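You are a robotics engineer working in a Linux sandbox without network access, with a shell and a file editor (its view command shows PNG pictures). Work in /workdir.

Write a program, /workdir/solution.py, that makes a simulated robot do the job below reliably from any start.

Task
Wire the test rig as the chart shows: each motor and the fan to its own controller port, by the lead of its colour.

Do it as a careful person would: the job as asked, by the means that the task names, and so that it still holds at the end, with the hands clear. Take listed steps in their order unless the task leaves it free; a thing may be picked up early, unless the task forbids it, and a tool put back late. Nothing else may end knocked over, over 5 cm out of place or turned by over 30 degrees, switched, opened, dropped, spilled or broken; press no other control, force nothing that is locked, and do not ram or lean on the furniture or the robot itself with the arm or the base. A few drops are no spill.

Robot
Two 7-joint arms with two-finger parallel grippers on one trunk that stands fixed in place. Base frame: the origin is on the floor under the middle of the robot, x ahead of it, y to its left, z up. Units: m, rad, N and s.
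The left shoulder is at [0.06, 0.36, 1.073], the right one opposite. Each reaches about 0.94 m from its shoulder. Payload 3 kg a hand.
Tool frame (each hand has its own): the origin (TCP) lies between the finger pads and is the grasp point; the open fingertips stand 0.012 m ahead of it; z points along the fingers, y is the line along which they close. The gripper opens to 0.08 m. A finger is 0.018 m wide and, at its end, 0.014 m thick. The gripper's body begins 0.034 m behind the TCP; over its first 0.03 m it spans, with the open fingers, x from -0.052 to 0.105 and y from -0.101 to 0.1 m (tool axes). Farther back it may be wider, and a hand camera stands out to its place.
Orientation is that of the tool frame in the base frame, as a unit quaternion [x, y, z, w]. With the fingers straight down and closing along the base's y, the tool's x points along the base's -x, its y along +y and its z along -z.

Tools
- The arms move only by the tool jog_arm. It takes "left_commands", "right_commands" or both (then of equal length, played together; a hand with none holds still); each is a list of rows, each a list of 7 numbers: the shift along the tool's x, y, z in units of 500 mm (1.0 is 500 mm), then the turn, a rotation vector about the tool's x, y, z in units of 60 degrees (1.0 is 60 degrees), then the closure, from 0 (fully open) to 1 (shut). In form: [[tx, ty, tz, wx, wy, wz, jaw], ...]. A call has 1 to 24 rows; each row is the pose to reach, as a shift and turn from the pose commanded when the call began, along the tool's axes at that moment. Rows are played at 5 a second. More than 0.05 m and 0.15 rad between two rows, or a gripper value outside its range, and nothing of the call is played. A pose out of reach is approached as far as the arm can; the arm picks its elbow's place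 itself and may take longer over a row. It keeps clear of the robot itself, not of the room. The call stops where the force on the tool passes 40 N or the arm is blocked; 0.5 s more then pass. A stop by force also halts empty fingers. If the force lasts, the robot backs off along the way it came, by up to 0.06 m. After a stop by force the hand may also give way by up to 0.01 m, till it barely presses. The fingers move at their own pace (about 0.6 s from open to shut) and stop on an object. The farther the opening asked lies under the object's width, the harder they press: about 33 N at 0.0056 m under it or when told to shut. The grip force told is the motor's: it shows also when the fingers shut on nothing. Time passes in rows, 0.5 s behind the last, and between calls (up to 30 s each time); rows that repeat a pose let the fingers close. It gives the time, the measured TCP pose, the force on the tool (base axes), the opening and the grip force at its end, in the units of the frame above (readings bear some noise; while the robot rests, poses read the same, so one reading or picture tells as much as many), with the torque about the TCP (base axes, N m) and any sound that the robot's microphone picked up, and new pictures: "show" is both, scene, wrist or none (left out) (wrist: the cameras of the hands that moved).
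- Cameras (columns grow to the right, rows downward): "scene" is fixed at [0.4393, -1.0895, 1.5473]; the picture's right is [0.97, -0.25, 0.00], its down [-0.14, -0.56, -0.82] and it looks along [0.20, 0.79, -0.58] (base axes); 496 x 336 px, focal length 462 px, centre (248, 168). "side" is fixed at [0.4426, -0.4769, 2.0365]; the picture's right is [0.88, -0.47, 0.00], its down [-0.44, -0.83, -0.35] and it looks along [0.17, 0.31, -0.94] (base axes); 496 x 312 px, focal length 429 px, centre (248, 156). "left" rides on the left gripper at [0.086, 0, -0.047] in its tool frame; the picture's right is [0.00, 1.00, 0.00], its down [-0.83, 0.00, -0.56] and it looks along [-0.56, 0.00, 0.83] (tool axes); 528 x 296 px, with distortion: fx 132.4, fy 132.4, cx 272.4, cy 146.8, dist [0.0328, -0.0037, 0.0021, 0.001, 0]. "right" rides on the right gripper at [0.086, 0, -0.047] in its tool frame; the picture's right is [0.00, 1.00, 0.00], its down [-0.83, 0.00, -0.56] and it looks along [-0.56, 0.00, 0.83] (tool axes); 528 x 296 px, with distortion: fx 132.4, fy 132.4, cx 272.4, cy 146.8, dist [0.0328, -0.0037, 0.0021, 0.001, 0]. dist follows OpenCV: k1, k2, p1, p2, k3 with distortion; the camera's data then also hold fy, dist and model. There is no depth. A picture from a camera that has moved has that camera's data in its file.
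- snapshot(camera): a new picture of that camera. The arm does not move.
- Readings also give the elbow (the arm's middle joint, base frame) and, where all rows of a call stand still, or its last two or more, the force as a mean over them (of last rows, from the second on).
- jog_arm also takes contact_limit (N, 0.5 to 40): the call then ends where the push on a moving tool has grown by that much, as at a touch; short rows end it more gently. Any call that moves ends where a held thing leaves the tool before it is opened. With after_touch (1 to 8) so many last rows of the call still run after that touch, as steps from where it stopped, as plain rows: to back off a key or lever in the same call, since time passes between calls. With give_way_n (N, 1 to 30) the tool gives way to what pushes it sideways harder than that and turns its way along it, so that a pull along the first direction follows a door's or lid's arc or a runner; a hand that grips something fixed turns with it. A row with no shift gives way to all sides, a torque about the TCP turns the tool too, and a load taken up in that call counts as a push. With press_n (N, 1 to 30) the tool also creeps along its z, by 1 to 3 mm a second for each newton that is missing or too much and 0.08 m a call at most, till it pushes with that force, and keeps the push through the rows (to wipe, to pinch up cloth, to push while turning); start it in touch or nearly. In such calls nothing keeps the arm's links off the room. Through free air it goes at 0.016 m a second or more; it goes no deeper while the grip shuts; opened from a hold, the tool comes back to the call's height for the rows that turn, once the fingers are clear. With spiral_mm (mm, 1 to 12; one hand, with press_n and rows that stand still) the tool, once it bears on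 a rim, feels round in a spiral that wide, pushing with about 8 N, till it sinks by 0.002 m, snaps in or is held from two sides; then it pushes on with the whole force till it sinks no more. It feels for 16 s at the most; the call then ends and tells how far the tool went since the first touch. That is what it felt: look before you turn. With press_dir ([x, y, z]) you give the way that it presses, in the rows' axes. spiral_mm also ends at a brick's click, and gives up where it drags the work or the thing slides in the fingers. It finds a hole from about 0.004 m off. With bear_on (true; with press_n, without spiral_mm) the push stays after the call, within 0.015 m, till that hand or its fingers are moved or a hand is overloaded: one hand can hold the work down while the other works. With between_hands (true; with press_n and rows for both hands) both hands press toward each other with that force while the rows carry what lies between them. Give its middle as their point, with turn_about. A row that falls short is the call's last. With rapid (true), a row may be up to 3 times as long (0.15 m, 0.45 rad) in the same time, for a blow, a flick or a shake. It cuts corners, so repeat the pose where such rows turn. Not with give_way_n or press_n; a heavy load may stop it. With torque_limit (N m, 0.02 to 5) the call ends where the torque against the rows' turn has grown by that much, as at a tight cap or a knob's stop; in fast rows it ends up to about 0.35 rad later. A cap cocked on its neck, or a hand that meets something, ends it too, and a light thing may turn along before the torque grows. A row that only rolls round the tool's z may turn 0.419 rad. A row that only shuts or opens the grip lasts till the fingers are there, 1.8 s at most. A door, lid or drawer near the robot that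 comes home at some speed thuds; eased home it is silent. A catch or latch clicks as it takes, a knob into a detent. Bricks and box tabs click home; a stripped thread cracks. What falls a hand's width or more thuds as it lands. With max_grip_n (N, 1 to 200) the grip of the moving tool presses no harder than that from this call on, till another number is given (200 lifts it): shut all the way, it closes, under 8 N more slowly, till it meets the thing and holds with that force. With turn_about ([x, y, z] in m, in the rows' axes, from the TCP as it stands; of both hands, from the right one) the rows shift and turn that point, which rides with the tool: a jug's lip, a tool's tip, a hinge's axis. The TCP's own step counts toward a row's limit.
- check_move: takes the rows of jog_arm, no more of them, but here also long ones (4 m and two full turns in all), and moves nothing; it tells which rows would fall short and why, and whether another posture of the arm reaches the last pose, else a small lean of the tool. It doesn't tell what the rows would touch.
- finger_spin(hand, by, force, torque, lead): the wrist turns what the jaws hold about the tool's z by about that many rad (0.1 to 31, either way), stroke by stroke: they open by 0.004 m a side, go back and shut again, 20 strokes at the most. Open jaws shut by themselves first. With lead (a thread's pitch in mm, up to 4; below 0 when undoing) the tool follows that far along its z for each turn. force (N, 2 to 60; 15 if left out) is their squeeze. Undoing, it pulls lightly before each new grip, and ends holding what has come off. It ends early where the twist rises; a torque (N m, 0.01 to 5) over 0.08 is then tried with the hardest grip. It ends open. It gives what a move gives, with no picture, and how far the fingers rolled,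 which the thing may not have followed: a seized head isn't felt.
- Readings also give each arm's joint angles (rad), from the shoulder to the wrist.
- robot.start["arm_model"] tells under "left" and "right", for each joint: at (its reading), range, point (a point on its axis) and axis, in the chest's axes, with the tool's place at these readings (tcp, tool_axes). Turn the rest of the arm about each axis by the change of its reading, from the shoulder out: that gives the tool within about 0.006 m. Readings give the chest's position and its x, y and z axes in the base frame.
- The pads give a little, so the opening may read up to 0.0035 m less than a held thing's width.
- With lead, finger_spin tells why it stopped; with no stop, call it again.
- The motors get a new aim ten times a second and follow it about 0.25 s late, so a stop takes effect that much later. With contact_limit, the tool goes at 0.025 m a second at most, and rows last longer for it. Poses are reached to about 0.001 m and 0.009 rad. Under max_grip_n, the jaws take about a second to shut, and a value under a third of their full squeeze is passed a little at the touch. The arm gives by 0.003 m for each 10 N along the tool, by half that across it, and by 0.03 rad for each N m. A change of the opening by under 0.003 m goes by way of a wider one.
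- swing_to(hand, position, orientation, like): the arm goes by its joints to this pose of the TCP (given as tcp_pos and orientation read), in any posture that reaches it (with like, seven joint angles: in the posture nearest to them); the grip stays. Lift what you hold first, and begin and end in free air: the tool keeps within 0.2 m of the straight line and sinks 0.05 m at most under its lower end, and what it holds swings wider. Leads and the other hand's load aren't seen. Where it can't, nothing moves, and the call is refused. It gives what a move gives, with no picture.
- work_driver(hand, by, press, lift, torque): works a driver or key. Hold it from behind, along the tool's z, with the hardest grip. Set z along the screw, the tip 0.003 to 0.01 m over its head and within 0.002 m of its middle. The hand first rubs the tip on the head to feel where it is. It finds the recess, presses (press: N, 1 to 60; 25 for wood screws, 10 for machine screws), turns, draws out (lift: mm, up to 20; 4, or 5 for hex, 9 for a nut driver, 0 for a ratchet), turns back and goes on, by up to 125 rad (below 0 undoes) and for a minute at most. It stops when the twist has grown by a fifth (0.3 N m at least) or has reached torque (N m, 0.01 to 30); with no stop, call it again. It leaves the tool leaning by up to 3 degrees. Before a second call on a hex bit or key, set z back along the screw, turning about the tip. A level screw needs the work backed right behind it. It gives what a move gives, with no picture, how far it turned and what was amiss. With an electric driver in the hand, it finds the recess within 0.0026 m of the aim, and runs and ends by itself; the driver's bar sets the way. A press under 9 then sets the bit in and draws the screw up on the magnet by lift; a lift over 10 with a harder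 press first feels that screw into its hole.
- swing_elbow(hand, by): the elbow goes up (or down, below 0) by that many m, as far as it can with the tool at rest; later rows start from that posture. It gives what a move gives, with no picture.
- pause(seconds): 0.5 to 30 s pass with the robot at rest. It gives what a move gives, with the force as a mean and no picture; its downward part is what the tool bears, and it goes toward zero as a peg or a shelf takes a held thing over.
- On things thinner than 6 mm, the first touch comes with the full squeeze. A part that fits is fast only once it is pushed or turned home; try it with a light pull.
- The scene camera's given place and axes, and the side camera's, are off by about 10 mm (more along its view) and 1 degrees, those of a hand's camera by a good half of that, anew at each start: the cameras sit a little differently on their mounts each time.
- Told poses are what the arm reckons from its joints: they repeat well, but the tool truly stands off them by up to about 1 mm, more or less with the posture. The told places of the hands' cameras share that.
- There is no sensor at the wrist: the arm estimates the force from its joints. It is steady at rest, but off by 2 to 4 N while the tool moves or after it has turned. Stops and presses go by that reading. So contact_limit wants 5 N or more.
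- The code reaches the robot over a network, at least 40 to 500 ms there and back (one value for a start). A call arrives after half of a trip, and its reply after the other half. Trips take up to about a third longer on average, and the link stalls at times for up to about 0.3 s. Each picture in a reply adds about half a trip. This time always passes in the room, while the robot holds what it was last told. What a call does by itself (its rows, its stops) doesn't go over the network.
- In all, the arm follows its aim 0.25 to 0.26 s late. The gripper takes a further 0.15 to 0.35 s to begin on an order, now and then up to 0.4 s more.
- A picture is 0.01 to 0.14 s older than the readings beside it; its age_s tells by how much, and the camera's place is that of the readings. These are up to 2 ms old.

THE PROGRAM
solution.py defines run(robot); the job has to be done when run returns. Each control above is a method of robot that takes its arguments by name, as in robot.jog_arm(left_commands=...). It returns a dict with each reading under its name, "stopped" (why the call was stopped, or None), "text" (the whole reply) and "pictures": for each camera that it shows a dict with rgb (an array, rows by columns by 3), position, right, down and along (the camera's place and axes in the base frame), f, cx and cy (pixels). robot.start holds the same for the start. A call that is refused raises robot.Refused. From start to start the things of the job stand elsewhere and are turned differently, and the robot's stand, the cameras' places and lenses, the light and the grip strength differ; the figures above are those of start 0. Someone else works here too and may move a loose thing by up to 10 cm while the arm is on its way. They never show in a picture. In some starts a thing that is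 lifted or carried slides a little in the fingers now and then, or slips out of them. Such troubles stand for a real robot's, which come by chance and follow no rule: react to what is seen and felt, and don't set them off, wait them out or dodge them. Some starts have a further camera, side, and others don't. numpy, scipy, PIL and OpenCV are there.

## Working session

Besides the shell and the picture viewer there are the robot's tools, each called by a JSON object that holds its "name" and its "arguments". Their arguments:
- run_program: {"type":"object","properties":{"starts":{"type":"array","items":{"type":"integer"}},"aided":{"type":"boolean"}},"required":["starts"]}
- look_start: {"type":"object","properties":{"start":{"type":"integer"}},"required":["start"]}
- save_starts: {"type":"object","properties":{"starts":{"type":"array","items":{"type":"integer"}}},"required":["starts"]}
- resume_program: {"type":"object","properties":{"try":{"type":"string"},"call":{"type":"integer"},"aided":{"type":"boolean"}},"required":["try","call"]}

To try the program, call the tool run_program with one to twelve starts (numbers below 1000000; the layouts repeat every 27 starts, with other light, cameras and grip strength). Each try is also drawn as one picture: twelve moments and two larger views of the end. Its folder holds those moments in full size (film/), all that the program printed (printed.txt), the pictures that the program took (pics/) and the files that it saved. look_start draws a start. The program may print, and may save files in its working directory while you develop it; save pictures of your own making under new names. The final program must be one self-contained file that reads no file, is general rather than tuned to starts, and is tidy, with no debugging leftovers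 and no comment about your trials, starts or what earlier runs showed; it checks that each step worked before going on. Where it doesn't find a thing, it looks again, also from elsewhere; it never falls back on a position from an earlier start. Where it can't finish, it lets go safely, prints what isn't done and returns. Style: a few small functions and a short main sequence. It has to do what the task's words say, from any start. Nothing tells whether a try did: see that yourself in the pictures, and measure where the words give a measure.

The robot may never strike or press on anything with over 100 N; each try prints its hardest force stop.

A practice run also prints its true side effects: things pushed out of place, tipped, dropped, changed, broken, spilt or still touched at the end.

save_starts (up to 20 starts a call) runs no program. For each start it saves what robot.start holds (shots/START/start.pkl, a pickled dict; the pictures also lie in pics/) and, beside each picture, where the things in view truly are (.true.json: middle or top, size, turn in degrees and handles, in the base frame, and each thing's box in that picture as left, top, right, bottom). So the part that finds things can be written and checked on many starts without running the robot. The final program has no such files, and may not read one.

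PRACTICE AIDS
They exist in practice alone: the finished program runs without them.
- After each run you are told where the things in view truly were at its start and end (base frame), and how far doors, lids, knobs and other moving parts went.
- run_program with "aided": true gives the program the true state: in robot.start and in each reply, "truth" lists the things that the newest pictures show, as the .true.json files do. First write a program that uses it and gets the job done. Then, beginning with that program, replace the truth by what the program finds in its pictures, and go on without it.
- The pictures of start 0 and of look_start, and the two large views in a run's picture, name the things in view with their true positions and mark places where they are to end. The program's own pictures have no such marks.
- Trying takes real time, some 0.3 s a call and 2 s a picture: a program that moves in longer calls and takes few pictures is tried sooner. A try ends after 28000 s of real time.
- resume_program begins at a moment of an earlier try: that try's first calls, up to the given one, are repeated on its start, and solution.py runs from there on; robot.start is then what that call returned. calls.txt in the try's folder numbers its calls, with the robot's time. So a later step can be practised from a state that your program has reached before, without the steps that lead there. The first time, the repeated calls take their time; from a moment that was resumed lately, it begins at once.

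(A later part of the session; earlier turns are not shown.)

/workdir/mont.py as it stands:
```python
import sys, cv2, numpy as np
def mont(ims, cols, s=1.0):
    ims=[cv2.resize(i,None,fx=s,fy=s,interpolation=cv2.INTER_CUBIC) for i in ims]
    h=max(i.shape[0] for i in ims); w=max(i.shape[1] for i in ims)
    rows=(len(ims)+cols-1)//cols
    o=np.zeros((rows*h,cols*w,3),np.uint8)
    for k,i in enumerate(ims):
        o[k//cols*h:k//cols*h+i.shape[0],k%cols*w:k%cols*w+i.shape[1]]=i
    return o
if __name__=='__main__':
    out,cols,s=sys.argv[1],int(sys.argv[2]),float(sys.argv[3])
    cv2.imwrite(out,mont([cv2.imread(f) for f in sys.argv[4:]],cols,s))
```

```bash
cd /workdir; cat src/30_plug.py src/40_arm.py src/50_survey.py
```

```text
# ---------------------------------------------------------------- plugs

def block(back, front, back_section, front_section):
    """The six faces (corners anticlockwise from outside) of a block that runs along x."""
    corners = np.array([[x, y * width / 2, z * height / 2]
                        for x, (width, height) in ((back, back_section), (front, front_section))
                        for y in (-1, 1) for z in (-1, 1)])
    return corners[[[0, 1, 3, 2], [4, 6, 7, 5], [0, 4, 5, 1], [2, 3, 7, 6], [0, 2, 6, 4], [1, 5, 7, 3]]]


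def lattice(xs, ys, zs):
    return np.stack(np.meshgrid(xs, ys, zs, indexing="ij"), -1).reshape(-1, 3)


# A plug's frame: the middle of its coloured body, x towards the metal tip, y across its width.
BODY = block(-0.0125, 0.0125, (PLUG_WIDTH, PLUG_HEIGHT), (PLUG_WIDTH, PLUG_HEIGHT))
TIP = block(0.0125, PLUG_NOSE, (0.012, 0.0055), (0.012, 0.0055))
BOOT = block(-PLUG_NOSE, -0.0125, (0.005, 0.003), (0.008, 0.005))
FACES = np.concatenate([BODY, TIP, BOOT])


class Patch:
    """The part of a view around a plug, to be compared with drawings of that plug."""

    def __init__(self, view, plug, blur):
        self.view, self.blur = view, blur
        outline = view.project(plug.place(FACES)).reshape(-1, 2)
        low, high = (outline.min(0) - 8).astype(int), (outline.max(0) + 9).astype(int)
        grid = np.dstack(np.meshgrid(*map(np.arange, low, high))).astype(np.float32)
        self.shape, self.pixels = grid.shape[:2], grid.reshape(-1, 2).T
        rgb = cv2.remap(view.rgb, grid, None, cv2.INTER_NEAREST, borderMode=cv2.BORDER_REPLICATE)
        rgb = rgb - 0.5 * rgb.mean(2, keepdims=True)
        cover = self.cover(plug)
        self.core = cover[:, :12].sum(1) > 0.02
        outside = (cover.sum(1) < 0.02).reshape(*self.shape, 1).astype(np.float32)
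        spread = sum(weight * cv2.GaussianBlur(np.dstack([rgb * outside, outside]), (0, 0), sigma)
                     for weight, sigma in ((1, 1.2), (1e-3, 5)))
        self.ground = (spread[..., :3] / (spread[..., 3:] + 1e-9)).reshape(-1, 3)[self.core]
        self.seen = cv2.GaussianBlur(rgb, (0, 0), blur).reshape(-1, 3)[self.core]

    def cover(self, plug):
        """How much of each pixel each face of the plug covers."""
        corners = self.view.project(plug.place(FACES))
        edges = np.roll(corners, -1, 1) - corners
        facing = edges[:, 0, 0] * edges[:, 1, 1] < edges[:, 0, 1] * edges[:, 1, 0]
        inward = edges[facing][..., ::-1] * [1, -1] / np.linalg.norm(edges[facing], axis=2, keepdims=True)
        inside = np.clip(inward @ self.pixels - (inward * corners[facing]).sum(2, keepdims=True), -0.5, 0.5)
        cover = np.zeros((len(FACES), self.pixels.shape[1]), np.float32)
        cover[facing] = np.maximum(inside[:, :2] + inside[:, 2:], 0).prod(1)
        body, tip, boot = cover[:6], cover[6:12], cover[12:]
        for part, in_front in ((tip, facing[1]), (boot, facing[0])):
            near, far = (part, body) if in_front else (body, part)
            far *= np.clip((1 - near.sum(0)) / (far.sum(0) + 1e-6), 0, 1)
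        image = cv2.GaussianBlur(cover.T.reshape(*self.shape, -1), (0, 0), np.hypot(self.blur, 0.55))
        return image.reshape(-1, len(FACES))

    def misfit(self, plug):
        """The picture less a drawing of the plug in the colours that suit it best."""
        cover = self.cover(plug)[self.core].astype(float)
        rest = self.seen - (1 - cover.sum(1, keepdims=True)) * self.ground
        alike = np.kron(np.eye(3), np.eye(6) - 0.99 / 6)
        colours = np.linalg.solve(cover.T @ cover + 0.3 * alike, cover.T @ rest)
        return rest - cover @ colours


def fit_plug(views, guess, spread):
    """The plug's pose that best explains the views, held near the expected one, and its misfit."""
    plug = guess
    for blur in (1.6, 1.6, 1.2, 1.2, 0.8, 0.8, 0.6, 0.6, 0.6):
        rows, errors = [np.diag(1 / spread)], [guess.step_to(plug) / spread]
        misfits = []
        for view in views:
            patch = Patch(view, plug, blur)
            misfit = patch.misfit(plug)
            size = np.linalg.norm(misfit, axis=1, keepdims=True)
            weight = 1 / (PIXEL_NOISE * np.sqrt(1 + (size / 0.05) ** 2))
            probes = np.diag([0.0003] * 3 + [0.02] * 3)
            slope = np.array([((patch.misfit(plug.nudged(probe)) - misfit) * weight).ravel() / probe.sum()
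                              for probe in probes]).T
            rows.append(slope)
            errors.append((misfit * weight).ravel())
            misfits.append(np.sqrt((size ** 2).sum() / ((patch.seen - patch.ground) ** 2).sum()))
        step = -np.linalg.lstsq(np.concatenate(rows), np.concatenate(errors), rcond=None)[0]
        plug = plug.nudged(1.3 * step / max(1, abs(step / ([0.004] * 3 + [0.15] * 3)).max()))
    return plug, max(misfits)


def plug_candidates(view, colour, height):
    """Places at this height where the picture shows a patch of the colour thicker than a cord."""
    cell = 0.0015
    xs, ys = np.arange(0.42, 0.9, cell), view.camera.p[1] + np.arange(-0.5, 0.5, cell)
    grid = lattice(xs, ys, [height]).reshape(len(xs), len(ys), 3)
    plan = (view.sample(view.masks[colour] * np.float32(1), grid) > 0.5).astype(np.uint8)
    thick = cv2.morphologyEx(plan, cv2.MORPH_OPEN, cv2.getStructuringElement(cv2.MORPH_ELLIPSE, (7, 7)))
    bulk = cv2.GaussianBlur(thick * np.float32(1), (0, 0), 5)
    peaks = (bulk == cv2.dilate(bulk, np.ones((13, 13)))) & (bulk > 0.35) & (bulk < 0.995)
    return [grid[tuple(np.rint(c[::-1]).astype(int))]
            for c in cv2.connectedComponentsWithStats(peaks.astype(np.uint8))[3][1:]]


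def rough_plug(view, colour, place):
    """The flat-lying pose near a place that has colour on the body, a bright tip and a dark boot."""
    tint = cv2.GaussianBlur(view.masks[colour] * np.float32(1), (0, 0), 0.6)
    probes = [(tint, 1.0, lattice([-0.0105, -0.005, 0, 0.005, 0.0105], [-0.006, 0, 0.006], [0, 0.005])),
              (tint, -1.0, lattice([-0.01, -0.005, 0, 0.005, 0.01], [-0.012, 0.012], [0.002])),
              (view.rgb.min(2), 1.5, lattice([0.0165, 0.019], [-0.004, 0, 0.004], [0.003])),
              (view.rgb.max(2), -0.7, lattice([-0.016, -0.019], [-0.001, 0.001], [0.002]))]
    shifts = place + lattice(*[np.arange(-0.0045, 0.005, 0.0015)] * 2, [0])
    turns = np.array([turn(yaw * UP) for yaw in np.arange(0, 2 * np.pi, 0.13)])
    score = 0
    for image, weight, points in probes:
        grid = (points @ turns.transpose(0, 2, 1))[:, None] + shifts[None, :, None]
        score = score + weight * view.sample(image, grid.reshape(-1, len(points), 3)).mean(1)
    best_turn, best_shift = divmod(score.argmax(), len(shifts))
    return Pose(shifts[best_shift], turns[best_turn]), score.max()


# ---------------------------------------------------------------- the arms

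def hand_pose(p, yaw=0.0, tilt=TILT, roll=0.0):
    """Fingers down and camera in front, leant back by tilt so that the fingers point ahead."""
    return Pose(p, turn(yaw * UP) @ turn([roll, 0, 0]) @ turn([0, -tilt, 0]) @ np.diag([1.0, -1, -1]))


def way_points(start, goal, step=0.04, angle=0.13):
    change = start.step_to(goal)
    count = int(max(np.linalg.norm(change[:3]) / step, np.linalg.norm(change[3:]) / angle)) + 1
    return [start.nudged(change * (k + 1) / count) for k in range(count)]


class Linkage:
    """An arm's kinematics, to tell beforehand whether it can follow a path."""

    def __init__(self, model, chest):
        self.zero = np.array(model["at"])
        self.low, self.high = np.array(model["range"]).T + [[0.04], [-0.04]]
        self.points = chest.place(model["point"])
        self.axes = np.array(model["axis"]) @ chest.R.T
        self.tool = chest @ Pose(model["tcp"], np.array(model["tool_axes"]).T)

    def forward(self, joints):
        link, points, axes = Pose(), [], []
        for point, axis, angle in zip(self.points, self.axes, joints - self.zero):
            points.append(link.place(point))
            axes.append(link.R @ axis)
            R = turn(axis * angle)
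            link = link @ Pose(point - R @ point, R)
        tool = link @ self.tool
        return tool, np.c_[np.cross(axes, tool.p - np.array(points)), axes].T

    def advance(self, joints, pose, easing):
        """The least change of the joints towards a pose; a joint at its limit stays there."""
        tool, jacobian = self.forward(joints)
        error = (tool.step_to(pose).reshape(2, 3) @ tool.R.T).ravel()
        wish, free = -easing * joints[4] * np.eye(7)[4], np.ones(7, bool)
        while True:
            movable = jacobian * free
            change = wish + movable.T @ np.linalg.solve(movable @ movable.T + 2e-5 * np.eye(6),
                                                        error - jacobian @ wish)
            allowed = np.clip(change, self.low - joints, self.high - joints)
            barred = abs(allowed - change) > 1e-9
            if not barred.any():
                return joints + change, error
            wish, free = np.where(barred, allowed, wish), free & ~barred

    def follow(self, joints, *goals, easing=0.0):
        """Joint angles after straight moves through the goals, or None if the arm falls short.

        With easing the elbow also swings so as to untwist the forearm."""
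        joints = np.array(joints)
        for goal in goals:
            for pose in way_points(self.forward(joints)[0], goal) + [goal] * (10 if easing else 3):
                joints, error = self.advance(joints, pose, easing)
            if abs(error[:3]).max() > 0.001 or abs(error[3:]).max() > 0.01 or abs(joints[4]) > 1.45:
                return None
        return joints


class Arm:
    """One arm with its gripper, its camera and what that camera knows of the rig."""

    def __init__(self, robot, name):
        start = robot.start
        self.robot, self.name = robot, name
        self.side = 1 if name == "left" else -1
        chest = Pose(start["chest position"], np.array(start["chest axes"]).T)
        self.linkage = Linkage(start["arm_model"][name], chest)
        self.mount, self.rig, self.posture = np.zeros(6), None, None
        self.heard = ""
        self.read(start)
        self.opening = self.width

    def read(self, reply):
        self.reply = reply
        self.pose = Pose(reply[self.name + "_tcp_pos"],
                         Rotation.from_quat(reply[self.name + "_orientation"]).as_matrix())
        self.joints = np.array(reply[self.name + "_joint angles"])
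        self.force = np.array(reply[self.name + "_ft_force"])
        self.heard += "".join(line for line in reply["text"].splitlines() if line.startswith("heard"))
        self.width = reply[self.name + "_gripper_width"]

    def play(self, poses, **options):
        """Run the tool through the poses; False if the robot stopped it on the way."""
        closure = float(np.clip(1 - self.opening / 0.08, 0, 1))
        units = [0.5] * 3 + [np.pi / 3] * 3
        rows = [[*(self.pose.step_to(pose) / units).tolist(), closure] for pose in poses]
        self.read(self.robot.jog_arm(**{self.name + "_commands": rows}, **options))
        return not self.reply["stopped"]

    def move(self, *goals, step=0.04, dwell=0, **options):
        poses = []
        for start, goal in zip((self.pose,) + goals, goals):
            poses += way_points(start, goal, step)
        poses += poses[-1:] * dwell
        return all(self.play(poses[k:k + 24], **options) for k in range(0, len(poses), 24))

    def shift(self, by, **options):
        return self.move(self.pose.shifted(by), **options)

    def grip(self, opening):
        self.opening = opening
        self.play([self.pose] * 4)

    def swing(self, pose, like):
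        self.read(self.robot.swing_to(hand=self.name, position=pose.p.tolist(), like=list(like),
                                      orientation=Rotation.from_matrix(pose.R).as_quat().tolist()))

    def look(self):
        return View(self.robot.snapshot(camera=self.name)["pictures"][self.name], self.mount)


# ---------------------------------------------------------------- survey

def park_pose(arm):
    return hand_pose([0.58, 0.50 * arm.side, 1.02], 0.2 * arm.side, 0.2)


def watch_pose(arm, x=0.63, y=0.17):
    return hand_pose([x, y * arm.side, 0.89], tilt=0.35)


def turn_camera_forward(arm):
    half_turn = [arm.pose.nudged([0, 0, 0, 0, 0, arm.side * np.pi * k / 9]) for k in range(1, 10)]
    arm.play(half_turn)
    arm.swing(park_pose(arm), arm.linkage.follow(arm.joints, park_pose(arm), easing=0.3))
    arm.posture = arm.linkage.follow(arm.joints, watch_pose(arm), easing=0.3)


def survey(robot, arms):
    """Find the rig, then let each arm measure the sockets and its own camera from close by."""
    views = {arm: [View(robot.start["pictures"][arm.name])] for arm in arms}
    for arm in arms:
        turn_camera_forward(arm)
    for x, y, z in ((0.62, 0.17, 0.89), (0.65, 0.27, 0.84), (0.65, 0.14, 0.84), (0.64, 0.36, 0.86)):
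        for arm in arms:
            arm.move(hand_pose([x, y * arm.side, z], tilt=0.5), dwell=1)
            views[arm].append(arm.look())
        frame, sockets = rough_rig([view for arm in arms for view in views[arm][1:]])
        if len(sockets) == 2 * len(HUES):
            break
    else:
        raise Trouble("not all the sockets were found")
    sockets.sort(key=lambda socket: -socket[1])
    arms[1].move(park_pose(arms[1]))
    for arm in arms:
        end = sockets[0 if arm.side > 0 else -1][1]
        middle = frame.local([frame.p[0], -0.04 * arm.side, 0])[1]
        for back, share, rise, yaw, tilt in SURVEY_STOPS:
            along = end + share * (middle - end)
            arm.move(frame @ hand_pose([-back, along, rise], yaw * arm.side, tilt), dwell=1)
            views[arm].append(arm.look())
        arm.move(arm.pose.shifted(0.08 * UP), park_pose(arm))
        arm.mount, arm.rig = calibrate(views[arm], frame, sockets)
        note(arm.name, 'mount', arm.mount * 1000, 'rig', arm.rig.frame.p, arm.rig.frame.yaw, arm.rig.known * 1, arm.rig.along + arm.rig.frame.p[1])


SURVEY_STOPS = [(0.115, 0.0, 0.02, 0, 0.55), (0.11, 0.33, 0.02, 0, 0.5), (0.115, 0.67, 0.02, 0, 0.6),
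                (0.12, 1.0, 0.02, 0, 0.7), (0.10, 0.7, 0.03, 0.7, 0.5), (0.085, 0.3, 0.07, 0.4, 0.25)]
```

```bash
cd /workdir; cat src/60_find.py src/70_plan.py
```

```text
# ---------------------------------------------------------------- finding the leads

FLAT = np.array([0.01, 0.01, 0.0003, 0.01, 0.01, 0.5])      # leeway of a plug that lies on the bench
PROPPED = np.array([0.01, 0.01, 0.005, 0.15, 0.3, 0.5])     # and of one that may rest on a cord


def loose_plugs(view, rig, filled, colour):
    """Merit and pose of each plug of the colour that the view shows on the bench."""
    for place in plug_candidates(view, colour, rig.rest_z):
        if not rig.hits(np.linspace(place, view.camera.p, 80), filled).any():
            pose, score = rough_plug(view, colour, place)
            if score > 1.25:
                yield score - np.linalg.norm(place - view.camera.p), pose


def best_plugs(sightings, count):
    poses = []
    for _, pose in sorted(sightings, key=lambda sighting: -sighting[0]):
        if all(np.linalg.norm(pose.p - other.p) > 0.02 for other in poses):
            poses.append(pose)
    return poses[:count]


def filled_sockets(views, rig):
    """The sockets that show a plug of their colour."""
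    top = lattice([-0.008, -0.004, 0], [-0.004, 0, 0.004], [0.005])
    return {number for number, (colour, seat) in enumerate(zip(rig.colours, rig.seats)) for view in views
            if abs(view.camera.p[1] - seat.p[1]) < 0.3 and view.shows([colour], seat.place(top)).mean() > 0.8}


def crossing(views, places):
    """The point nearest to the lines of sight from the views to these places."""
    rays = [(place - view.camera.p) / np.linalg.norm(place - view.camera.p) for view, place in zip(views, places)]
    across = [np.eye(3) - np.outer(ray, ray) for ray in rays]
    return np.linalg.solve(sum(across), sum(a @ place for a, place in zip(across, places)))


def inspect_plug(arm, filled, colour, plug):
    """Measure a plug from close by; also gives the view from straight above it."""
    views, places = [], []
    for offset in ([-0.095, 0.03 * arm.side, 0.06], [-0.058, 0, 0.055]):
        arm.move(hand_pose(plug.p + offset), dwell=1)
        views.append(arm.look())
        near = [(merit - 20 * np.linalg.norm(pose.p - plug.p), pose)
                for merit, pose in loose_plugs(views[-1], arm.rig, filled & arm.rig.pair(colour), colour)
                if np.linalg.norm(pose.p - plug.p) < 0.04]
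        if not near:
            raise Trouble(f"the {colour} plug is no longer there")
        plug, = best_plugs(near, 1)
        places.append(plug.p)
    guess = Pose(crossing(views, places), plug.R)
    fitted, misfit = fit_plug(views, guess if 0.005 < guess.p[2] - plug.p[2] < 0.05 else plug, PROPPED)
    note('   free fit', show(fitted), misfit, guess.p, fitted.R[2, 1])
    pitch = -np.arcsin(fitted.R[2, 0])
    if abs(pitch) < 0.1 and fitted.p[2] < plug.p[2] + 0.0025:
        (fitted, misfit), pitch = fit_plug(views, plug, FLAT), 0
    height = max(fitted.p[2], plug.p[2] + 0.0125 * abs(pitch))
    fitted = Pose([*fitted.p[:2], height], turn(fitted.yaw * UP) @ turn([0, pitch, 0]))
    note('   fit', show(fitted), misfit, 'cover', covering(views[-1], colour, fitted), 'err', err(colour, fitted))
    return fitted, views[-1]


def covering(view, colour, plug):
    """The share of the plug's top that other leads cover."""
    top = lattice(np.arange(-0.012, 0.02, 0.001), np.arange(-0.007, 0.0071, 0.001), [0.008])
    return view.shows(set(HUES) - {colour}, plug.place(top)).mean()


def trace_cord(view, colour, plug):
    """Point and heading of the cord at each millimetre behind a plug."""
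    lengths = np.arange(55) / 1000
    tint = cv2.GaussianBlur(np.float32(view.masks[colour]), (0, 0), 1.5)
    headings = np.array([plug.yaw + kink + bend * lengths
                         for kink in np.arange(-0.4, 0.41, 0.05) for bend in range(-30, 31, 2)])
    steps = np.stack([np.cos(headings), np.sin(headings), 0 * headings], -1) / 1000
    arcs = plug.place([-PLUG_NOSE, 0, 0]) - np.cumsum(steps, 1)
    best = view.sample(tint, arcs).sum(1).argmax()
    return arcs[best], headings[best]


# ---------------------------------------------------------------- planning

FINGERTIPS = lattice([-0.009, 0.009], [-0.022, 0.022], [0.012])
HAND = np.concatenate([lattice([-0.009, 0, 0.009], np.linspace(-0.025, 0.025, 7), [0.012, 0.004, -0.004, -0.012]),
                       lattice([-0.021, 0, 0.021], np.linspace(-0.102, 0.102, 21), [-0.034, -0.05]),
                       lattice([-0.052], [-0.03, 0, 0.03], [-0.05]),
                       lattice([0.072, 0.108], [-0.022, 0.022], [-0.04])])
STANCES = [(0, TILT, 0), (0, 0, 0), (np.pi, 0, 0), (0, TILT, -0.2), (0, TILT, 0.2)]    # yaw, tilt, roll


def grip_pose(clearance, yaw=0.0, tilt=TILT, roll=0.0):
    """The hand in the frame of a plug, with the fingertips that far over the bench."""
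    hand = hand_pose([-0.0095 * np.sin(tilt), 0, 0], yaw, tilt, roll)
    return hand.shifted((clearance - PLUG_HEIGHT / 2 - hand.place(FINGERTIPS)[:, 2].min()) * UP)


# The hold that puts a plug in; its fingertips pass over a cord that lies beside the plug.
HOLD = grip_pose(0.0045)


class Grip:
    """A way to take a plug, by its body or by the cord that far behind its middle.

    Fingers that are set askew turn the plug into line as they shut."""

    def __init__(self, place, behind, stance, skew):
        self.by_cord = behind > 0
        self.can_plug_in = not self.by_cord and stance == STANCES[0]
        hold = grip_pose(0.0015 if self.by_cord or stance[2] else 0.0045, *stance)
        self.hand = place @ Pose(R=turn(skew * UP)) @ hold
        self.hold = hold.shifted([-behind, 0, 0])
        self.opening = (0.013 if self.by_cord else 0.022) + 0.02 * abs(skew)
        self.least_width = 0.0012 if self.by_cord else 0.009
        self.effort = 5 * behind + abs(skew) + 0.1 * stance[0] + 0.5 * (TILT - stance[1]) + 3 * abs(stance[2])

    def clutter(self, view, colour):
        """How much of other leads lies between the fingers or under them."""
        points = lattice(np.linspace(-0.01, 0.01, 11), np.linspace(-0.025, 0.025, 26), [0.006])
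        seen = view.shows(set(HUES) - {colour}, self.hand.place(points))
        between = abs(points[:, 1]) < self.opening / 2 - (0 if self.by_cord else 0.003)
        return 6 * seen[between].mean() + 1.5 * seen[~between].mean()


def grips_on(view, rig, colour, plug):
    points, headings = trace_cord(view, colour, plug)
    for stance, skew in product(STANCES, (0, -0.2, 0.2, -0.4, 0.4)):
        yield Grip(plug, 0, stance, skew)
        for k in (12, 27, 42):
            place = Pose([*points[k, :2], max(rig.rest_z, points[k, 2] - 0.004)], turn(headings[k] * UP))
            yield Grip(place, PLUG_NOSE + k / 1000, stance, 1.8 * skew)


def can_visit(arm, filled, *hands):
    """Whether the arm can come down to each of these poses in turn without touching the rig."""
    if any(arm.rig.hits(hand.place(HAND), filled, 0.003).any() for hand in hands):
        return False
    path = [pose for hand in hands for pose in (hand.shifted(LIFT), hand, hand.shifted(LIFT))]
    return arm.linkage.follow(arm.joints, *path) is not None


def cord_between(first, second):
    """Points along the cord of a lead whose plugs have these poses, and the length that it lacks."""
    t = np.linspace(0, 1, 40)[:, None]
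    weights = np.hstack([(1 - t) ** 3, 3 * t * (1 - t) ** 2, 3 * t * t * (1 - t), t ** 3])
    curves = [weights @ np.r_[first.place([[-PLUG_NOSE, 0, 0], [-reach, 0, 0]]),
                              second.place([[-reach, 0, 0], [-PLUG_NOSE, 0, 0]])]
              for reach in np.arange(0.08, 0.3, 0.01)]
    spare = CORD_LENGTH - np.linalg.norm(np.diff(curves, axis=1), axis=2).sum(1)
    return curves[abs(spare).argmin()], max(0, -spare[0])


class Errand:
    """A loose plug, its socket, the pose of the lead's other plug and the side of it that this one is for."""

    def __init__(self, colour, plug, socket, partner, side):
        self.colour, self.plug, self.socket, self.partner, self.side = colour, plug, socket, partner, side


def errands_for(rig, filled, colour, plugs):
    """Pair the loose plugs of a lead with its empty sockets, left with left."""
    pair = rig.pair(colour)
    leftward = sum((plug.R[:, 1] for plug in plugs), rig.frame.R[:, 1])
    plugs = sorted(plugs, key=lambda plug: -plug.p @ leftward)
    ends = plugs + [rig.seats[number] for number in pair & filled]
    return [Errand(colour, plug, socket, partner, 1 if socket == min(pair) else -1)
            for plug, socket, partner in zip(plugs, sorted(pair - filled), ends[::-1])]


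def is_blocked(rig, errand, errands):
    """Whether another loose plug lies so near the socket that it could not be taken afterwards."""
    seat = rig.seats[errand.socket]
    return any(np.linalg.norm(seat.local(other.plug.p)[:2] / [0.06, 0.04]) < 1
               for other in errands if other is not errand)


def resting_places(rig, errand, views):
    """Spots on the bench for the plug, the best first: free of cords and beside the lead's other plug."""
    room = lattice(np.arange(-0.045, 0.03, 0.003), np.arange(-0.024, 0.025, 0.003), [0.004])
    beside = rig.frame.local(errand.partner.p)[1] + 0.11 * errand.side
    wanted = np.clip(rig.along[errand.socket], beside - 0.03, beside + 0.03)
    spots = []
    for back, aside in product(np.arange(0, 0.09, 0.015), np.arange(-0.15, 0.151, 0.015)):
        spot = Pose([*rig.frame.place([-0.08 - back, wanted + aside, 0])[:2], rig.rest_z + 0.002], rig.frame.R)
        points = spot.place(room)
        clutter = np.mean([view.shows(set(HUES) - {errand.colour}, points) for view in views])
        crowding = max(0, 0.07 - np.linalg.norm(spot.p - errand.partner.p))
        way = np.hypot(back, aside) + 0.3 * np.linalg.norm(spot.p - errand.plug.p)
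        spots.append((0.6 * clutter + 3 * (cord_between(spot, errand.partner)[1] + crowding) + way, spot))
    return [spot for _, spot in sorted(spots, key=lambda pair: pair[0])]
```

```bash
cd /workdir; cat src/80_hand.py src/90_job.py; cat sm.py pv.py lib.py
```

```text
# ---------------------------------------------------------------- handling a plug

def lower(arm, hand):
    """Come straight down to a pose, the last part gently; False if something is in the way."""
    arm.move(hand.shifted(0.022 * UP), step=0.015, dwell=1)
    arm.move(hand, step=0.004, dwell=1, contact_limit=8)
    return arm.pose.p[2] < hand.p[2] + 0.003


def take(arm, grip):
    arm.opening = grip.opening
    arm.move(arm.pose.shifted(0.01 * UP), grip.hand.shifted(LIFT))
    down = lower(arm, grip.hand)
    note('   down', (arm.pose.p - grip.hand.p) * 1e3, arm.force)
    if not down:
        raise Trouble("something is in the fingers' way")
    arm.grip(0)
    note('   width', arm.width, arm.reply[arm.name + '_gripper_force'])
    if arm.width < grip.least_width:
        raise Trouble("the fingers shut on nothing")


def carry(arm, *goals):
    width = arm.width
    if not arm.move(*goals, step=0.02) or arm.width < width / 3:
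        raise Trouble("the plug was lost or held back on the way")


def lifted(arm):
    """The poses that raise a held plug and draw it back clear of the rig."""
    depth = arm.rig.frame.local(arm.pose.p)[0]
    return arm.pose.shifted(LIFT), arm.pose.shifted(LIFT - max(0, depth + 0.045) * arm.rig.frame.R[:, 0])


def let_go(arm):
    arm.grip(arm.width + 0.009)
    arm.shift(LIFT, step=0.02)


def lay_down(arm, hand):
    carry(arm, hand.shifted(LIFT))
    lower(arm, hand)
    let_go(arm)


def sits_well(arm, colour):
    """Whether the plug lies squarely between the fingers, with nothing else."""
    view = arm.look()
    plug = arm.pose @ HOLD.inverse()
    top = view.shows([colour], plug.place(lattice(np.linspace(-0.009, 0.009, 10), [-0.004, 0, 0.004], [0.0065])))
    note('   in hand', np.zeros(6), top.mean(), 'true', -err(colour, plug), 'cover', covering(view, colour, plug), arm.width)
    return abs(arm.width - PLUG_WIDTH + 0.001) < 0.0013 and top.mean() > 0.7


def has_latched(arm):
    """Try the held plug with a pull too light to undo its latch."""
    before, pull = arm.pose.p, -0.0025 * arm.rig.frame.R[:, 0]
    arm.shift(pull, dwell=2)
    followed = np.linalg.norm(arm.pose.p - before)
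    note('   tug', followed * 1e3, arm.force)
    arm.shift(-pull)
    return followed < 0.001


def push_home(arm):
    """Feel the plug into the socket ahead of it; True if it clicks and stays."""
    t0 = arm.reply['time_s']  # DBG
    for force in (20, 27):
        start = arm.pose.p
        arm.play([arm.pose] * 3, press_n=force, spiral_mm=5, press_dir=(arm.rig.frame.R[:, 0] @ arm.pose.R).tolist())
        note('   pushed', arm.reply['time_s'] - t0, min((arm.pose.p - (seat @ HOLD).p for seat in arm.rig.seats), key=np.linalg.norm) * 1e3, arm.force)
        if "snap" in arm.reply["text"]:
            return has_latched(arm)
        if np.linalg.norm(arm.pose.p - start) < 0.007:
            break
    return False


def plug_in(arm, errand):
    """Take the held plug to its socket; False if it is still in the hand afterwards."""
    hand, ahead = arm.rig.seats[errand.socket] @ HOLD, arm.rig.frame.R[:, 0]
    over = hand.shifted(0.028 * UP - 0.028 * ahead)
    carry(arm, *lifted(arm), over)
    if not sits_well(arm, errand.colour):
        return False
    arm.move(hand.shifted(0.002 * UP - 0.018 * ahead), hand.shifted(-0.012 * ahead), step=0.005, contact_limit=9)
    if arm.width > PLUG_WIDTH / 2 and arm.pose.p[2] < hand.p[2] + 0.003 and push_home(arm):
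        let_go(arm)
        return True
    carry(arm, arm.pose.shifted(-0.014 * ahead), over)
    return False


# ---------------------------------------------------------------- the job

class Job:
    """What is known of the wiring so far, and the choice of the next thing to do."""

    def __init__(self, arms):
        self.arms, self.rig = arms, arms[1].rig
        self.filled, self.latched = set(), set()
        self.views, self.errands = [], []
        self.tries, self.bad_hands = [], []

    def look_over(self):
        """Find the filled sockets and the loose plugs, from further places while one is missing."""
        self.views, sightings = [], {colour: [] for colour in HUES}
        for x, y in ((0.63, 0.17), (0.56, 0.20), (0.66, 0.14), (0.62, 0.36)):
            for arm in self.arms:
                arm.move(watch_pose(arm, x, y))
                self.views.append(arm.look())
            self.filled = filled_sockets(self.views, self.rig)
            self.errands = []
            for colour in HUES:
                pair = self.rig.pair(colour)
                for view in self.views[-2:]:
                    sightings[colour] += loose_plugs(view, self.rig, pair & (self.filled | self.latched), colour)
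                plugs = best_plugs(sightings[colour], len(pair - self.filled))
                self.errands += errands_for(self.rig, self.filled, colour, plugs)
            note('LOOK filled', sorted(self.filled), [(e.colour[0], e.socket, show(e.plug, 1)) for e in self.errands]); audit(self.errands)
            if len(self.errands) + len(self.filled) == len(self.rig.seats):
                break
            note('   MISSING', sorted(self.filled), sorted(self.latched), sorted(e.socket for e in self.errands))

    def view_of(self, errand):
        return min(self.views, key=lambda view: np.linalg.norm(view.camera.p - errand.plug.p))

    def cost(self, errand):
        """Plugs near the rig go first, unless they are covered or their cord would come to cover others."""
        cord, lack = cord_between(self.rig.seats[errand.socket], errand.partner)
        gaps = np.array([np.linalg.norm((cord - other.plug.p)[:, :2], axis=1).min()
                         for other in self.errands if other.colour != errand.colour])
        return (10 * (lack - self.rig.frame.local(errand.plug.p)[0])
                + 10 * covering(self.view_of(errand), errand.colour, errand.plug)
                + 1.5 * np.exp(-(gaps / 0.03) ** 2).sum()
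                + 5 * is_blocked(self.rig, errand, self.errands)
                - 0.5 * len(self.rig.pair(errand.colour) & self.filled)
                + 0.25 * self.tries.count(errand.socket) ** 2)

    def plan(self, arm, errand, view):
        """A grip, and either None if the plug can go straight in or else a spot to lay it first."""
        def cost(grip):
            failures = sum(np.linalg.norm(grip.hand.p - hand.p) < 0.008 for hand in self.bad_hands)
            return grip.effort + grip.clutter(view, errand.colour) + failures

        grips = sorted(grips_on(view, arm.rig, errand.colour, errand.plug), key=cost)
        if arm.rig.known[errand.socket] and not is_blocked(self.rig, errand, self.errands):
            seated = arm.rig.seats[errand.socket] @ HOLD
            for grip in grips:
                if grip.can_plug_in and cost(grip) < 1 and can_visit(arm, self.filled, grip.hand, seated):
                    return cost(grip) / 2, grip, None
        spots = resting_places(arm.rig, errand, self.views)
        for grip in grips:
            if can_visit(arm, self.filled, grip.hand):
                for spot, share in product(spots[:1] + spots[5:60:10], (0.2, 0.5)):
                    spot = spot.nudged([0, 0, 0, 0, 0, share * errand.plug.yaw])
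                    if can_visit(arm, self.filled, grip.hand, spot @ grip.hold):
                        return 1 + cost(grip), grip, spot
        return np.inf, None, None

    def choose(self):
        for errand in sorted(self.errands, key=self.cost):
            middle = errand.plug.p[1] + self.rig.seats[errand.socket].p[1]
            costs = [self.plan(arm, errand, self.view_of(errand))[0] - arm.side * middle for arm in self.arms]
            if min(costs) < np.inf:
                return self.arms[np.argmin(costs)], errand
        raise Trouble("no loose plug can be reached")

    def attend(self, arm, errand):
        """Put the plug in, or else lay it down where that can be done next time."""
        errand.plug, view = inspect_plug(arm, self.filled, errand.colour, errand.plug)
        c, grip, spot = self.plan(arm, errand, view)
        if grip is None:
            raise Trouble(f"the {errand.colour} plug cannot be gripped")
        note('   GRIP', 'c%.2f e%.2f' % (c, grip.effort), 'yaw%.0f' % np.degrees(grip.hand.yaw), 'cord%.0f' % (grip.hold.p[0] * 1e3) if grip.by_cord else '', 'STAGE ' + show(spot, 1) if spot else '')
        self.bad_hands.append(grip.hand)
        take(arm, grip)
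        self.bad_hands.pop()
        if spot is not None:
            carry(arm, *lifted(arm))
            lay_down(arm, spot @ grip.hold)
        elif plug_in(arm, errand):
            self.latched.add(errand.socket)
            note('   OK')
        else:
            note('   NOT IN')
            lay_down(arm, resting_places(arm.rig, errand, self.views)[0] @ HOLD)

    def step(self):
        arm, errand = self.choose()
        note('STEP', arm.name, errand.colour, errand.socket, 't', arm.reply['time_s'], [(e.socket, round(float(self.cost(e)), 1)) for e in self.errands])
        self.tries.append(errand.socket)
        for other in set(self.arms) - {arm}:
            other.move(park_pose(other))
        try:
            self.attend(arm, errand)
        except Trouble as trouble:
            note('   TROUBLE', trouble)
            let_go(arm)
        tell(errand.colour)
        arm.move(arm.pose.shifted(0.03 * UP), watch_pose(arm))
        if abs(arm.joints - arm.posture).max() > 0.15:
            arm.swing(watch_pose(arm), arm.posture)


@spied
def run(robot):
    arms = [Arm(robot, "left"), Arm(robot, "right")]
    survey(robot, arms)
    job = Job(arms)
    DBG['cal'] = {a.name: (a.mount, a.rig.frame.p, a.rig.frame.R, a.rig.colours, a.rig.along, a.rig.known) for a in arms}
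    for _ in range(20):
        job.look_over()
        if not job.errands:
            break
        job.step()
    note('END', sorted(job.filled), sorted(job.latched))
import sys,re
for d in sys.argv[1:]:
    print('==',d);line=''
    for l in open(f'runs/{d}/out.txt'):
        m=re.match(r'\[(\d+)\]\s+(.*)',l)
        if not m: line+='\n'+l.rstrip();continue
        n,t=m.groups();t=re.sub(r'\s+',' ',t)
        if t.startswith('STEP'):print(line);w=t.split();line=f'[{n}] {w[1][0].upper()} {w[2]} {w[3]}:'
        elif t.startswith('fit'):
            m=re.match(r'fit \((\S+) (\S+) (\S+) yaw (\S+) up (\S+)\) (\S+) cover (\S+) err (.*)',t);g=m.groups()
            line+=' @%.3f %.3f %.0f°'%(float(g[0]),float(g[1]),float(g[3]))
            if float(g[2])>.748 or abs(float(g[4]))>3:line+=f' z{g[2]} up{g[4]}'
            if float(g[5])>.25:line+=' mis%.2f'%float(g[5])
            if float(g[6])>.02:line+=' cov%.2f'%float(g[6])
            e=[float(x) for x in g[7].strip('[]').split()]
            if max(map(abs,e[:3]))>2.2 or max(map(abs,e[3:]))>5:line+=' ERR'+g[7]
        elif t.startswith('down'):
            z=float(re.findall(r'-?\d+\.?\d*',t)[2])
            if abs(z)>1.8:line+=' dz%.1f'%z
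        elif t.startswith('width'):line+=' w%.1f'%(float(t.split()[1])*1e3)
        elif t.startswith('in hand'):
            v=[float(x) for x in re.findall(r'-?\d+\.?\d*(?:e-?\d+)?',t)]
            line+=' held(%.1f %.1f %.0f°)'%(v[7],v[9],v[11])+(' top%.2f'%v[6] if v[6]<.99 else '')
            if v[13]>.03:line+=' hcov%.2f'%v[13]
        elif t.startswith('pushed'):
            v=[float(x) for x in re.findall(r'-?\d+\.?\d*',t)];line+=' push %.0fs(%.1f %.1f %.1f)'%tuple(v[:4])
        elif t.startswith('tug'):line+=' '+t[:9] if float(t.split()[1])>.4 else ''
        elif t.startswith('GRIP'):line+='' if t.startswith('GRIP c0.0') else t[4:]
        elif t.startswith('>>'):
            if 'snap' in t and 'sank' in t:continue
            line+=f' <{n}:'+t[3:].replace('; the commanded pose is now the measured one','').replace('stopped in row','row').replace('the force on the tool changed by as much as was asked; the commanded pose now lies on the row\'s line, as far along as the tool got','touch').replace(' (left hand)','').replace(' (right hand)','')[:150]+'>'
        elif t.startswith(('LOOK','free fit','true','left mount','right mount')):pass
        else:line+=' '+t[:140]
    print(line)
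import sys,pickle,cv2,numpy as np
from mont import mont
L=pickle.load(open(f'runs/{sys.argv[1]}/log.pkl','rb'));ims=[]
for a in sys.argv[2:]:
    r=[int(x) for x in a.split('-')]
    for n in range(r[0],r[-1]+1):
        for c,p in L[n]['pictures'].items():
            im=p['rgb'][...,::-1].copy();cv2.putText(im,f'{n}{c[0]}',(3,290),0,.5,(0,0,255),2);ims.append(im)
cv2.imwrite('v/a.png',mont(ims,3) if len(ims)>4 else mont(ims,2,1.5));print(len(ims))
import pickle,time,sys,glob,numpy as np
from mont import mont
DBG={}
spied=lambda f:f
def note(*a): print(*a)
for f in sorted(glob.glob('src/*.py')):exec(open(f).read())
np.set_printoptions(precision=2,suppress=True,linewidth=220)
def tpose(t): return Pose(t['centre'],turn(np.radians(t.get('yaw',0)+90)*UP)@turn([0,np.radians(90-t.get('tilt',90)),0]))
def u(x): return np.r_[x[:3]*1e3,np.degrees(x[3:])]
```

```bash
cd /workdir; python sm.py 009_start1 009_start3 009_start5 | cut -c1-330
```

```text
== 009_start1

[39] R green 8: @0.732 -0.197 -15° w15.0 held(0.5 0.1 -0°) top0.97 push 4s(0.3 0.1 1.0) OK
[62] R yellow 7: @0.759 -0.024 21° c0.10 e0.20 yaw10  w15.1 held(1.5 0.6 1°) top0.97 push 4s(-1.2 0.3 1.4) OK
[84] R green 5: @0.759 -0.103 -3° w15.0 held(0.5 0.4 -0°) top0.90 push 5s(0.0 0.3 0.8) OK
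[107] L yellow 4: @0.727 0.065 50° c0.10 e0.20 yaw39  w15.0 held(2.4 -0.7 1°) top0.90 push 7s(-1.5 -0.0 1.3) OK
[130] R orange 6: @0.772 -0.279 -2° w15.0 held(-0.0 1.1 0°) push 5s(0.3 0.4 -0.1) OK
[153] R orange 9: @0.712 -0.224 -34° c1.00 e0.00 yaw-34 STAGE 0.715 -0.227 -6 w15.0
[173] R orange 9: @0.717 -0.228 -34° c1.00 e0.00 yaw-34 STAGE 0.715 -0.227 -6 w15.0
[193] R orange 9: @0.718 -0.229 -35° c1.00 e0.00 yaw-35 STAGE 0.715 -0.227 -7 w15.0
[213] L blue 1: @0.757 0.239 -4° w15.0 held(-0.0 -0.7 0°) top0.87 push 5s(0.4 0.2 0.9) OK
[235] L red 0: @0.698 0.238 -35° w15.0 held(-0.6 -0.4 -1°) top0.80 push 4s(0.5 0.3 0.8) OK
[258] L blue 3: @0.750 0.142 15° mis0.25 w15.0 held(-0.1 -0.4 -0°) push 5s(0.4 0.0 1.0) OK
[280] L red 2: @0.643 0.153 -49° mis0.49 cov0.13 c0.16 e0.00 yaw-49  w15.1 held(-0.9 -1.1 -0°) top0.70 hcov0.13 NOT IN
[302] L red 2: @0.718 0.120 -29° mis0.53 w15.1 held(-2.9 -0.9 -0°) top0.27 hcov0.24 NOT IN
[323] L red 2: @0.708 0.122 -31° mis0.52 cov0.12 c1.16 e0.16 yaw-34 cord-37 STAGE 0.715 0.121 -6 w2.0
[343] R orange 9: @0.716 -0.228 -35° c1.00 e0.00 yaw-35 STAGE 0.715 -0.227 -6 w15.0
[364] L red 2: @0.712 0.108 -33° mis0.49 w15.0 <374:row 4: the force on the tool passed its limit at 40 N (the readings are from after the stop)> TROUBLE the plug was lost or held back on the way <377:heard: pop>
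[382] L blue 3: @0.728 0.132 42° mis0.26 ERR[ 0.9 -0. -4. -0.1 -2. 3.5] c0.10 e0.20 yaw30  w0.0 TROUBLE the fingers shut on nothing
[398] R orange 9: @0.718 -0.228 -34° c1.00 e0.00 yaw-34 STAGE 0.715 -0.227 -6 w15.0
[418] R orange 9: @0.717 -0.228 -33° c1.00 e0.00 yaw-33 STAGE 0.715 -0.227 -6 w15.0
[438] R orange 9: @0.717 -0.228 -34° c1.00 e0.00 yaw-34 STAGE 0.715 -0.227 -6 w15.0 END [0, 1, 4, 5, 6, 7, 8] [0, 1, 3, 4, 5, 6, 7, 8] wall 915.4917459487915 cpu 31.12653232
== 009_start3

[39] L blue 1: @0.637 0.141 6° w15.0 held(1.0 1.2 -0°) push 5s(0.6 -0.2 0.2) OK
[62] L blue 4: @0.649 0.035 -67° c0.15 e0.00 yaw-67  w15.0 held(-0.3 0.8 -1°) top0.97 push 7s(1.5 -0.4 0.4) OK
[85] L green 6: @0.750 0.038 -68° c3.10 e1.56 yaw-42 cord-52 STAGE 0.714 0.049 -13 w2.4
[105] L green 6: @0.717 0.040 -30° w15.0 held(0.9 -0.3 -3°) top0.80 push 5s(0.9 -0.8 0.6) OK
[127] R yellow 8: @0.770 0.083 8° c0.10 e0.20 yaw-3  w15.0 held(2.2 0.1 -0°) top0.83 push 4s(-1.0 -0.2 0.9) OK
[150] L red 3: @0.742 0.326 18° w15.0 held(1.4 -1.8 -9°) top0.90 push 9s(-0.4 0.3 0.5) OK
[172] L red 0: @0.711 0.391 57° c0.10 e0.20 yaw46  w15.0 held(0.4 1.6 -0°) push 4s(0.8 -0.3 0.4) OK
[195] R green 9: @0.648 0.002 -67° w15.0 held(-0.6 1.1 -2°) top0.93 push 14s(1.2 -0.1 -0.7) OK MISSING [0, 1, 3, 4, 6, 8, 9] [0, 1, 3, 4, 6, 8, 9] [2, 7] MISSING [0, 1, 3, 4, 6, 8, 9] [0, 1, 3, 4, 6, 8, 9] [2, 7]
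[226] R orange 7: @0.646 -0.192 12° w15.0 held(1.1 1.0 -1°) push 6s(0.5 0.4 1.1) OK MISSING [0, 1, 3, 4, 6, 7, 8, 9] [0, 1, 3, 4, 6, 7, 8, 9] [2] MISSING [0, 1, 3, 4, 6, 7, 8, 9] [0, 1, 3, 4, 6, 7, 8, 9] [2]
[257] R orange 2: @0.673 -0.013 -99° c1.11 e0.00 yaw-99 STAGE 0.654 0.104 -19 <265:row 5: touch> dz10.2 TROUBLE something is in the fingers' way
[272] R orange 2: @0.678 -0.015 -119° z0.7470 up-6.4 mis0.25 ERR[ 0.3 -0.5 1. 0.1 6.4 -1.8] c1.22 e0.20 yaw-130 STAGE 0.654 0.104 -23 dz2.4 w15.0 <283:heard: pop> <285:row 7: touch> BADFIND orange 0.585 -0.077 89 [ 3.9 -2. -3.7 7.6 -8. -86.4] MISSING [0, 1, 3, 4, 6, 8, 9] [0, 1, 3, 4, 6, 7, 8, 9] [2] BADFIND orange 0.585 -0.077 
[304] R orange 7: @0.563 -0.267 -13° mis1.75 w4.8 TROUBLE the fingers shut on nothing BADFIND orange 0.588 -0.355 -84 [ -3.2 1.5 -4.4 0. 0. 176.6] MISSING [0, 1, 3, 4, 6, 8, 9] [0, 1, 3, 4, 6, 7, 8, 9] [2, 7] BADFIND orange 0.588 -0.355 -84 [ -2.9 1.5 -4.4 0. 0. 176.6] MISSING [0, 1, 3, 4, 6, 8, 9] [0, 1, 3, 4, 6, 7, 8, 9] [2, 7
[329] L yellow 5: @0.773 0.099 45° z0.7508 up-21.7 cov0.03 c1.52 e0.52 yaw12 cord-37 STAGE 0.669 0.035 9 w2.7 <345:heard: pop> BADFIND yellow 0.671 0.205 29 [ 0.3 1.7 -6.4 0. 0. 0.8] BADFIND orange 0.588 -0.355 -84 [ -2.7 1.4 -4.4 0. 0. 176.6] MISSING [0, 1, 3, 4, 6, 9] [0, 1, 3, 4, 6, 7, 8, 9] [2, 5, 7] BADFIND yellow 0.672 0.2
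[358] R yellow 8: @0.763 0.003 0° z0.7503 up-20.7 c1.16 e0.16 yaw-4 cord-37 STAGE 0.669 0.048 0 w2.7 BADFIND yellow 0.666 0.202 -2 [-2.7 1.6 -7.2 0.1 4. 3.5] BADFIND orange 0.588 -0.356 -84 [ -3.4 1.6 -4.4 0. 0. 176.6]
[378] L yellow 5: @0.667 0.202 -7° z0.7516 up4.2 w15.3 held(0.8 0.8 -1°) top0.53 hcov0.03 NOT IN BADFIND orange 0.588 -0.355 -84 [ -2.6 1.4 -4.4 0. 0. 176.6]
[399] R yellow 8: @0.669 0.018 31° w15.0 held(1.6 -0.2 0°) top0.93 push 5s(0.1 -0.4 0.8) OK BADFIND orange 0.588 -0.355 -84 [ -3.2 1.5 -4.4 0. 0. 176.6]
[422] L yellow 5: @0.656 0.124 54° w15.3 held(-0.7 1.1 1°) top0.63 hcov0.04 NOT IN BADFIND orange 0.588 -0.356 -84 [ -3.5 1.6 -4.4 0. 0. 176.6]
[443] L yellow 5: @0.655 0.065 14° w15.0 held(0.1 0.9 1°) top0.40 hcov0.04 NOT IN BADFIND orange 0.588 -0.355 -84 [ -3. 1.5 -4.4 0. 0. 176.6]
[464] R orange 7: @0.589 -0.352 -80° ERR[ 0.3 -0.1 -3.9 -0. -0. -179.4] w12.2 held(-0.5 2.9 -0°) NOT IN BADFIND orange 0.707 -0.296 -17 [ 1.5 0.4 -2.4 0. 0. 177.6] MISSING [0, 1, 3, 4, 6, 8, 9] [0, 1, 3, 4, 6, 7, 8, 9] [2, 5] BADFIND orange 0.707 -0.296 -17 [ 1.4 0.7 -2.4 0. 0. 177.6] MISSING [0, 1, 3, 4, 6, 8, 9] [0, 1, 3, 4, 6
[498] R orange 2: @0.707 -0.296 -15° ERR[ 1.3 0.3 -2.4 0. 0. 179.8] c1.00 e0.00 yaw-15 STAGE 0.713 -0.156 -3 w15.0 END [0, 1, 3, 4, 6, 8, 9] [0, 1, 3, 4, 6, 7, 8, 9] wall 1131.2577948570251 cpu 38.098313895
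== 009_start5

[39] R orange 9: @0.771 -0.379 34° w15.1 held(-0.3 0.6 0°) push 10s(1.8 -1.1 1.0) OK
[62] L blue 1: @0.753 0.201 -24° w15.1 held(0.9 1.7 0°) push 4s(0.9 -0.2 -0.3) OK
[85] L blue 3: @0.710 0.108 -12° w15.1 held(0.8 0.9 -0°) push 5s(0.5 -0.8 0.5) OK
[107] L red 0: @0.652 0.282 18° w15.1 held(0.5 0.4 -0°) push 5s(0.7 -0.8 0.8) OK
[129] L yellow 4: @0.773 0.065 -4° c1.16 e0.16 yaw-4 cord-37 STAGE 0.714 0.074 0 w2.6
[149] R green 5: @0.747 -0.089 4° w15.1 held(1.0 1.8 -0°) top0.93 push 5s(0.2 -0.6 -0.1) OK
[172] R orange 6: @0.734 -0.274 -14° w15.1 held(1.4 1.1 -0°) push 5s(0.2 -0.9 0.8) OK
[194] R green 8: @0.755 -0.188 -3° w15.1 <204:row 8: the held thing left the tool> TROUBLE the plug was lost or held back on the way
[211] R green 8: @0.766 -0.185 -7° w15.1 held(0.3 1.1 0°) push 4s(0.2 -0.8 0.9) OK
[234] R yellow 7: @0.767 -0.036 -1° c0.10 e0.20 yaw-12  w15.1 held(0.6 -1.1 -11°) push 4s(0.2 -0.6 -0.3) OK
[256] L red 2: @0.684 0.008 -62° w15.1 held(0.9 1.8 -9°) push 8s(0.7 -0.1 -3.2) OK
[279] R yellow 4: TROUBLE the yellow plug is no longer there BADFIND yellow 0.735 -0.081 22 [ 1. -6.5 -4.4 -0.2 -1. 21.3]
[289] R yellow 4: TROUBLE the yellow plug is no longer there
[301] R yellow 4: TROUBLE the yellow plug is no longer there
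[311] R yellow 4: TROUBLE the yellow plug is no longer there BADFIND yellow 0.735 -0.081 22 [ 1. -5.5 -4.4 -0.2 -1. 21.3]
[321] R yellow 4: TROUBLE the yellow plug is no longer there BADFIND yellow 0.735 -0.081 22 [ 1. -6. -4.4 -0.2 -1. 21.3]
[331] R yellow 4: TROUBLE the yellow plug is no longer there
[343] R yellow 4: TROUBLE the yellow plug is no longer there BADFIND yellow 0.735 -0.080 22 [ 1. -5. -4.4 -0.2 -1. 21.3]
[353] R yellow 4: TROUBLE the yellow plug is no longer there
[363] R yellow 4: TROUBLE the yellow plug is no longer there END [0, 1, 2, 3, 5, 6, 7, 8, 9] [0, 1, 2, 3, 5, 6, 7, 8, 9] wall 672.6459693908691 cpu 23.28496154
```

View /workdir/start0/pics/000_side.png

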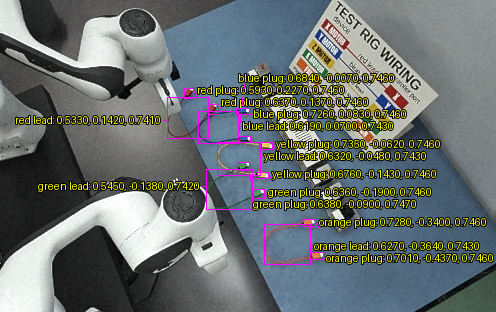

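View /workdir/start0/pics/000_scene.png

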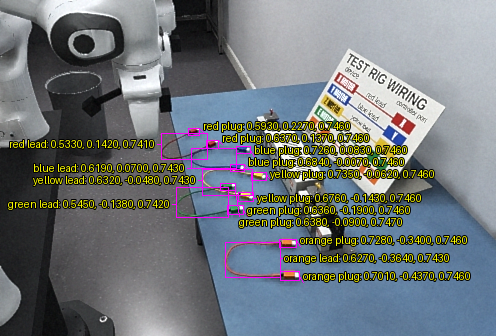

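```bash
cd /workdir; python sm.py 009_start7 009_start8 009_start9 009_start14 009_start19 009_start26 | grep -v ' OK$' | cut -c1-300
```

```text
== 009_start7

[62] R orange 9: @0.722 -0.430 -2° c1.00 e0.00 yaw-2 STAGE 0.713 -0.410 0 w15.2
[83] R orange 9: @0.714 -0.410 4° c1.00 e0.00 yaw4 STAGE 0.713 -0.410 0 w15.0
[172] R orange 9: @0.713 -0.384 -55° c1.16 e0.16 yaw-53 cord-37 STAGE 0.713 -0.311 -11 w2.9
[215] R orange 9: @0.713 -0.320 -33° c1.01 e0.00 yaw-33 STAGE 0.713 -0.311 -6 w15.0
[235] R orange 9: @0.716 -0.311 -26° c1.18 e0.00 yaw-26 STAGE 0.713 -0.311 -5 w15.2
[255] L red 0: @0.766 0.262 -22° c1.00 e0.00 yaw-22 STAGE 0.714 0.249 -4 w15.2
[276] R yellow 4: @0.755 0.000 51° c2.33 e0.88 yaw9 cord-37 STAGE 0.714 -0.100 9 <284:row 5: touch> dz12.7 TROUBLE something is in the fingers' way
[291] R blue 3: @0.734 -0.059 -29° c1.00 e0.00 yaw-29 STAGE 0.714 -0.027 -5 w15.2
[311] R yellow 4: @0.752 -0.019 51° c1.67 e0.67 yaw18 cord-67 STAGE 0.714 -0.100 9 w1.9
[421] R orange 9: @0.718 -0.312 -29° c1.23 e0.00 yaw-29 STAGE 0.713 -0.311 -5 w15.0
[441] R orange 9: @0.717 -0.312 -28° c1.20 e0.00 yaw-28 STAGE 0.713 -0.311 -5 w15.2 END [0, 1, 2, 3, 4, 5, 6, 7, 8] [0, 1, 2, 3, 4, 5, 6, 7, 8] wall 893.939195394516 cpu 32.750788894
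== 009_start8Traceback (most recent call last):
  File "/workdir/sm.py", line 4, in <module>
    for l in open(f'runs/{d}/out.txt'):
             ~~~~^^^^^^^^^^^^^^^^^^^^^
FileNotFoundError: [Errno 2] No such file or directory: 'runs/009_start8/out.txt'
```

```bash
cd /workdir; python pv.py 009_start1 278-292 302-312 364-380
```

```text
12
```

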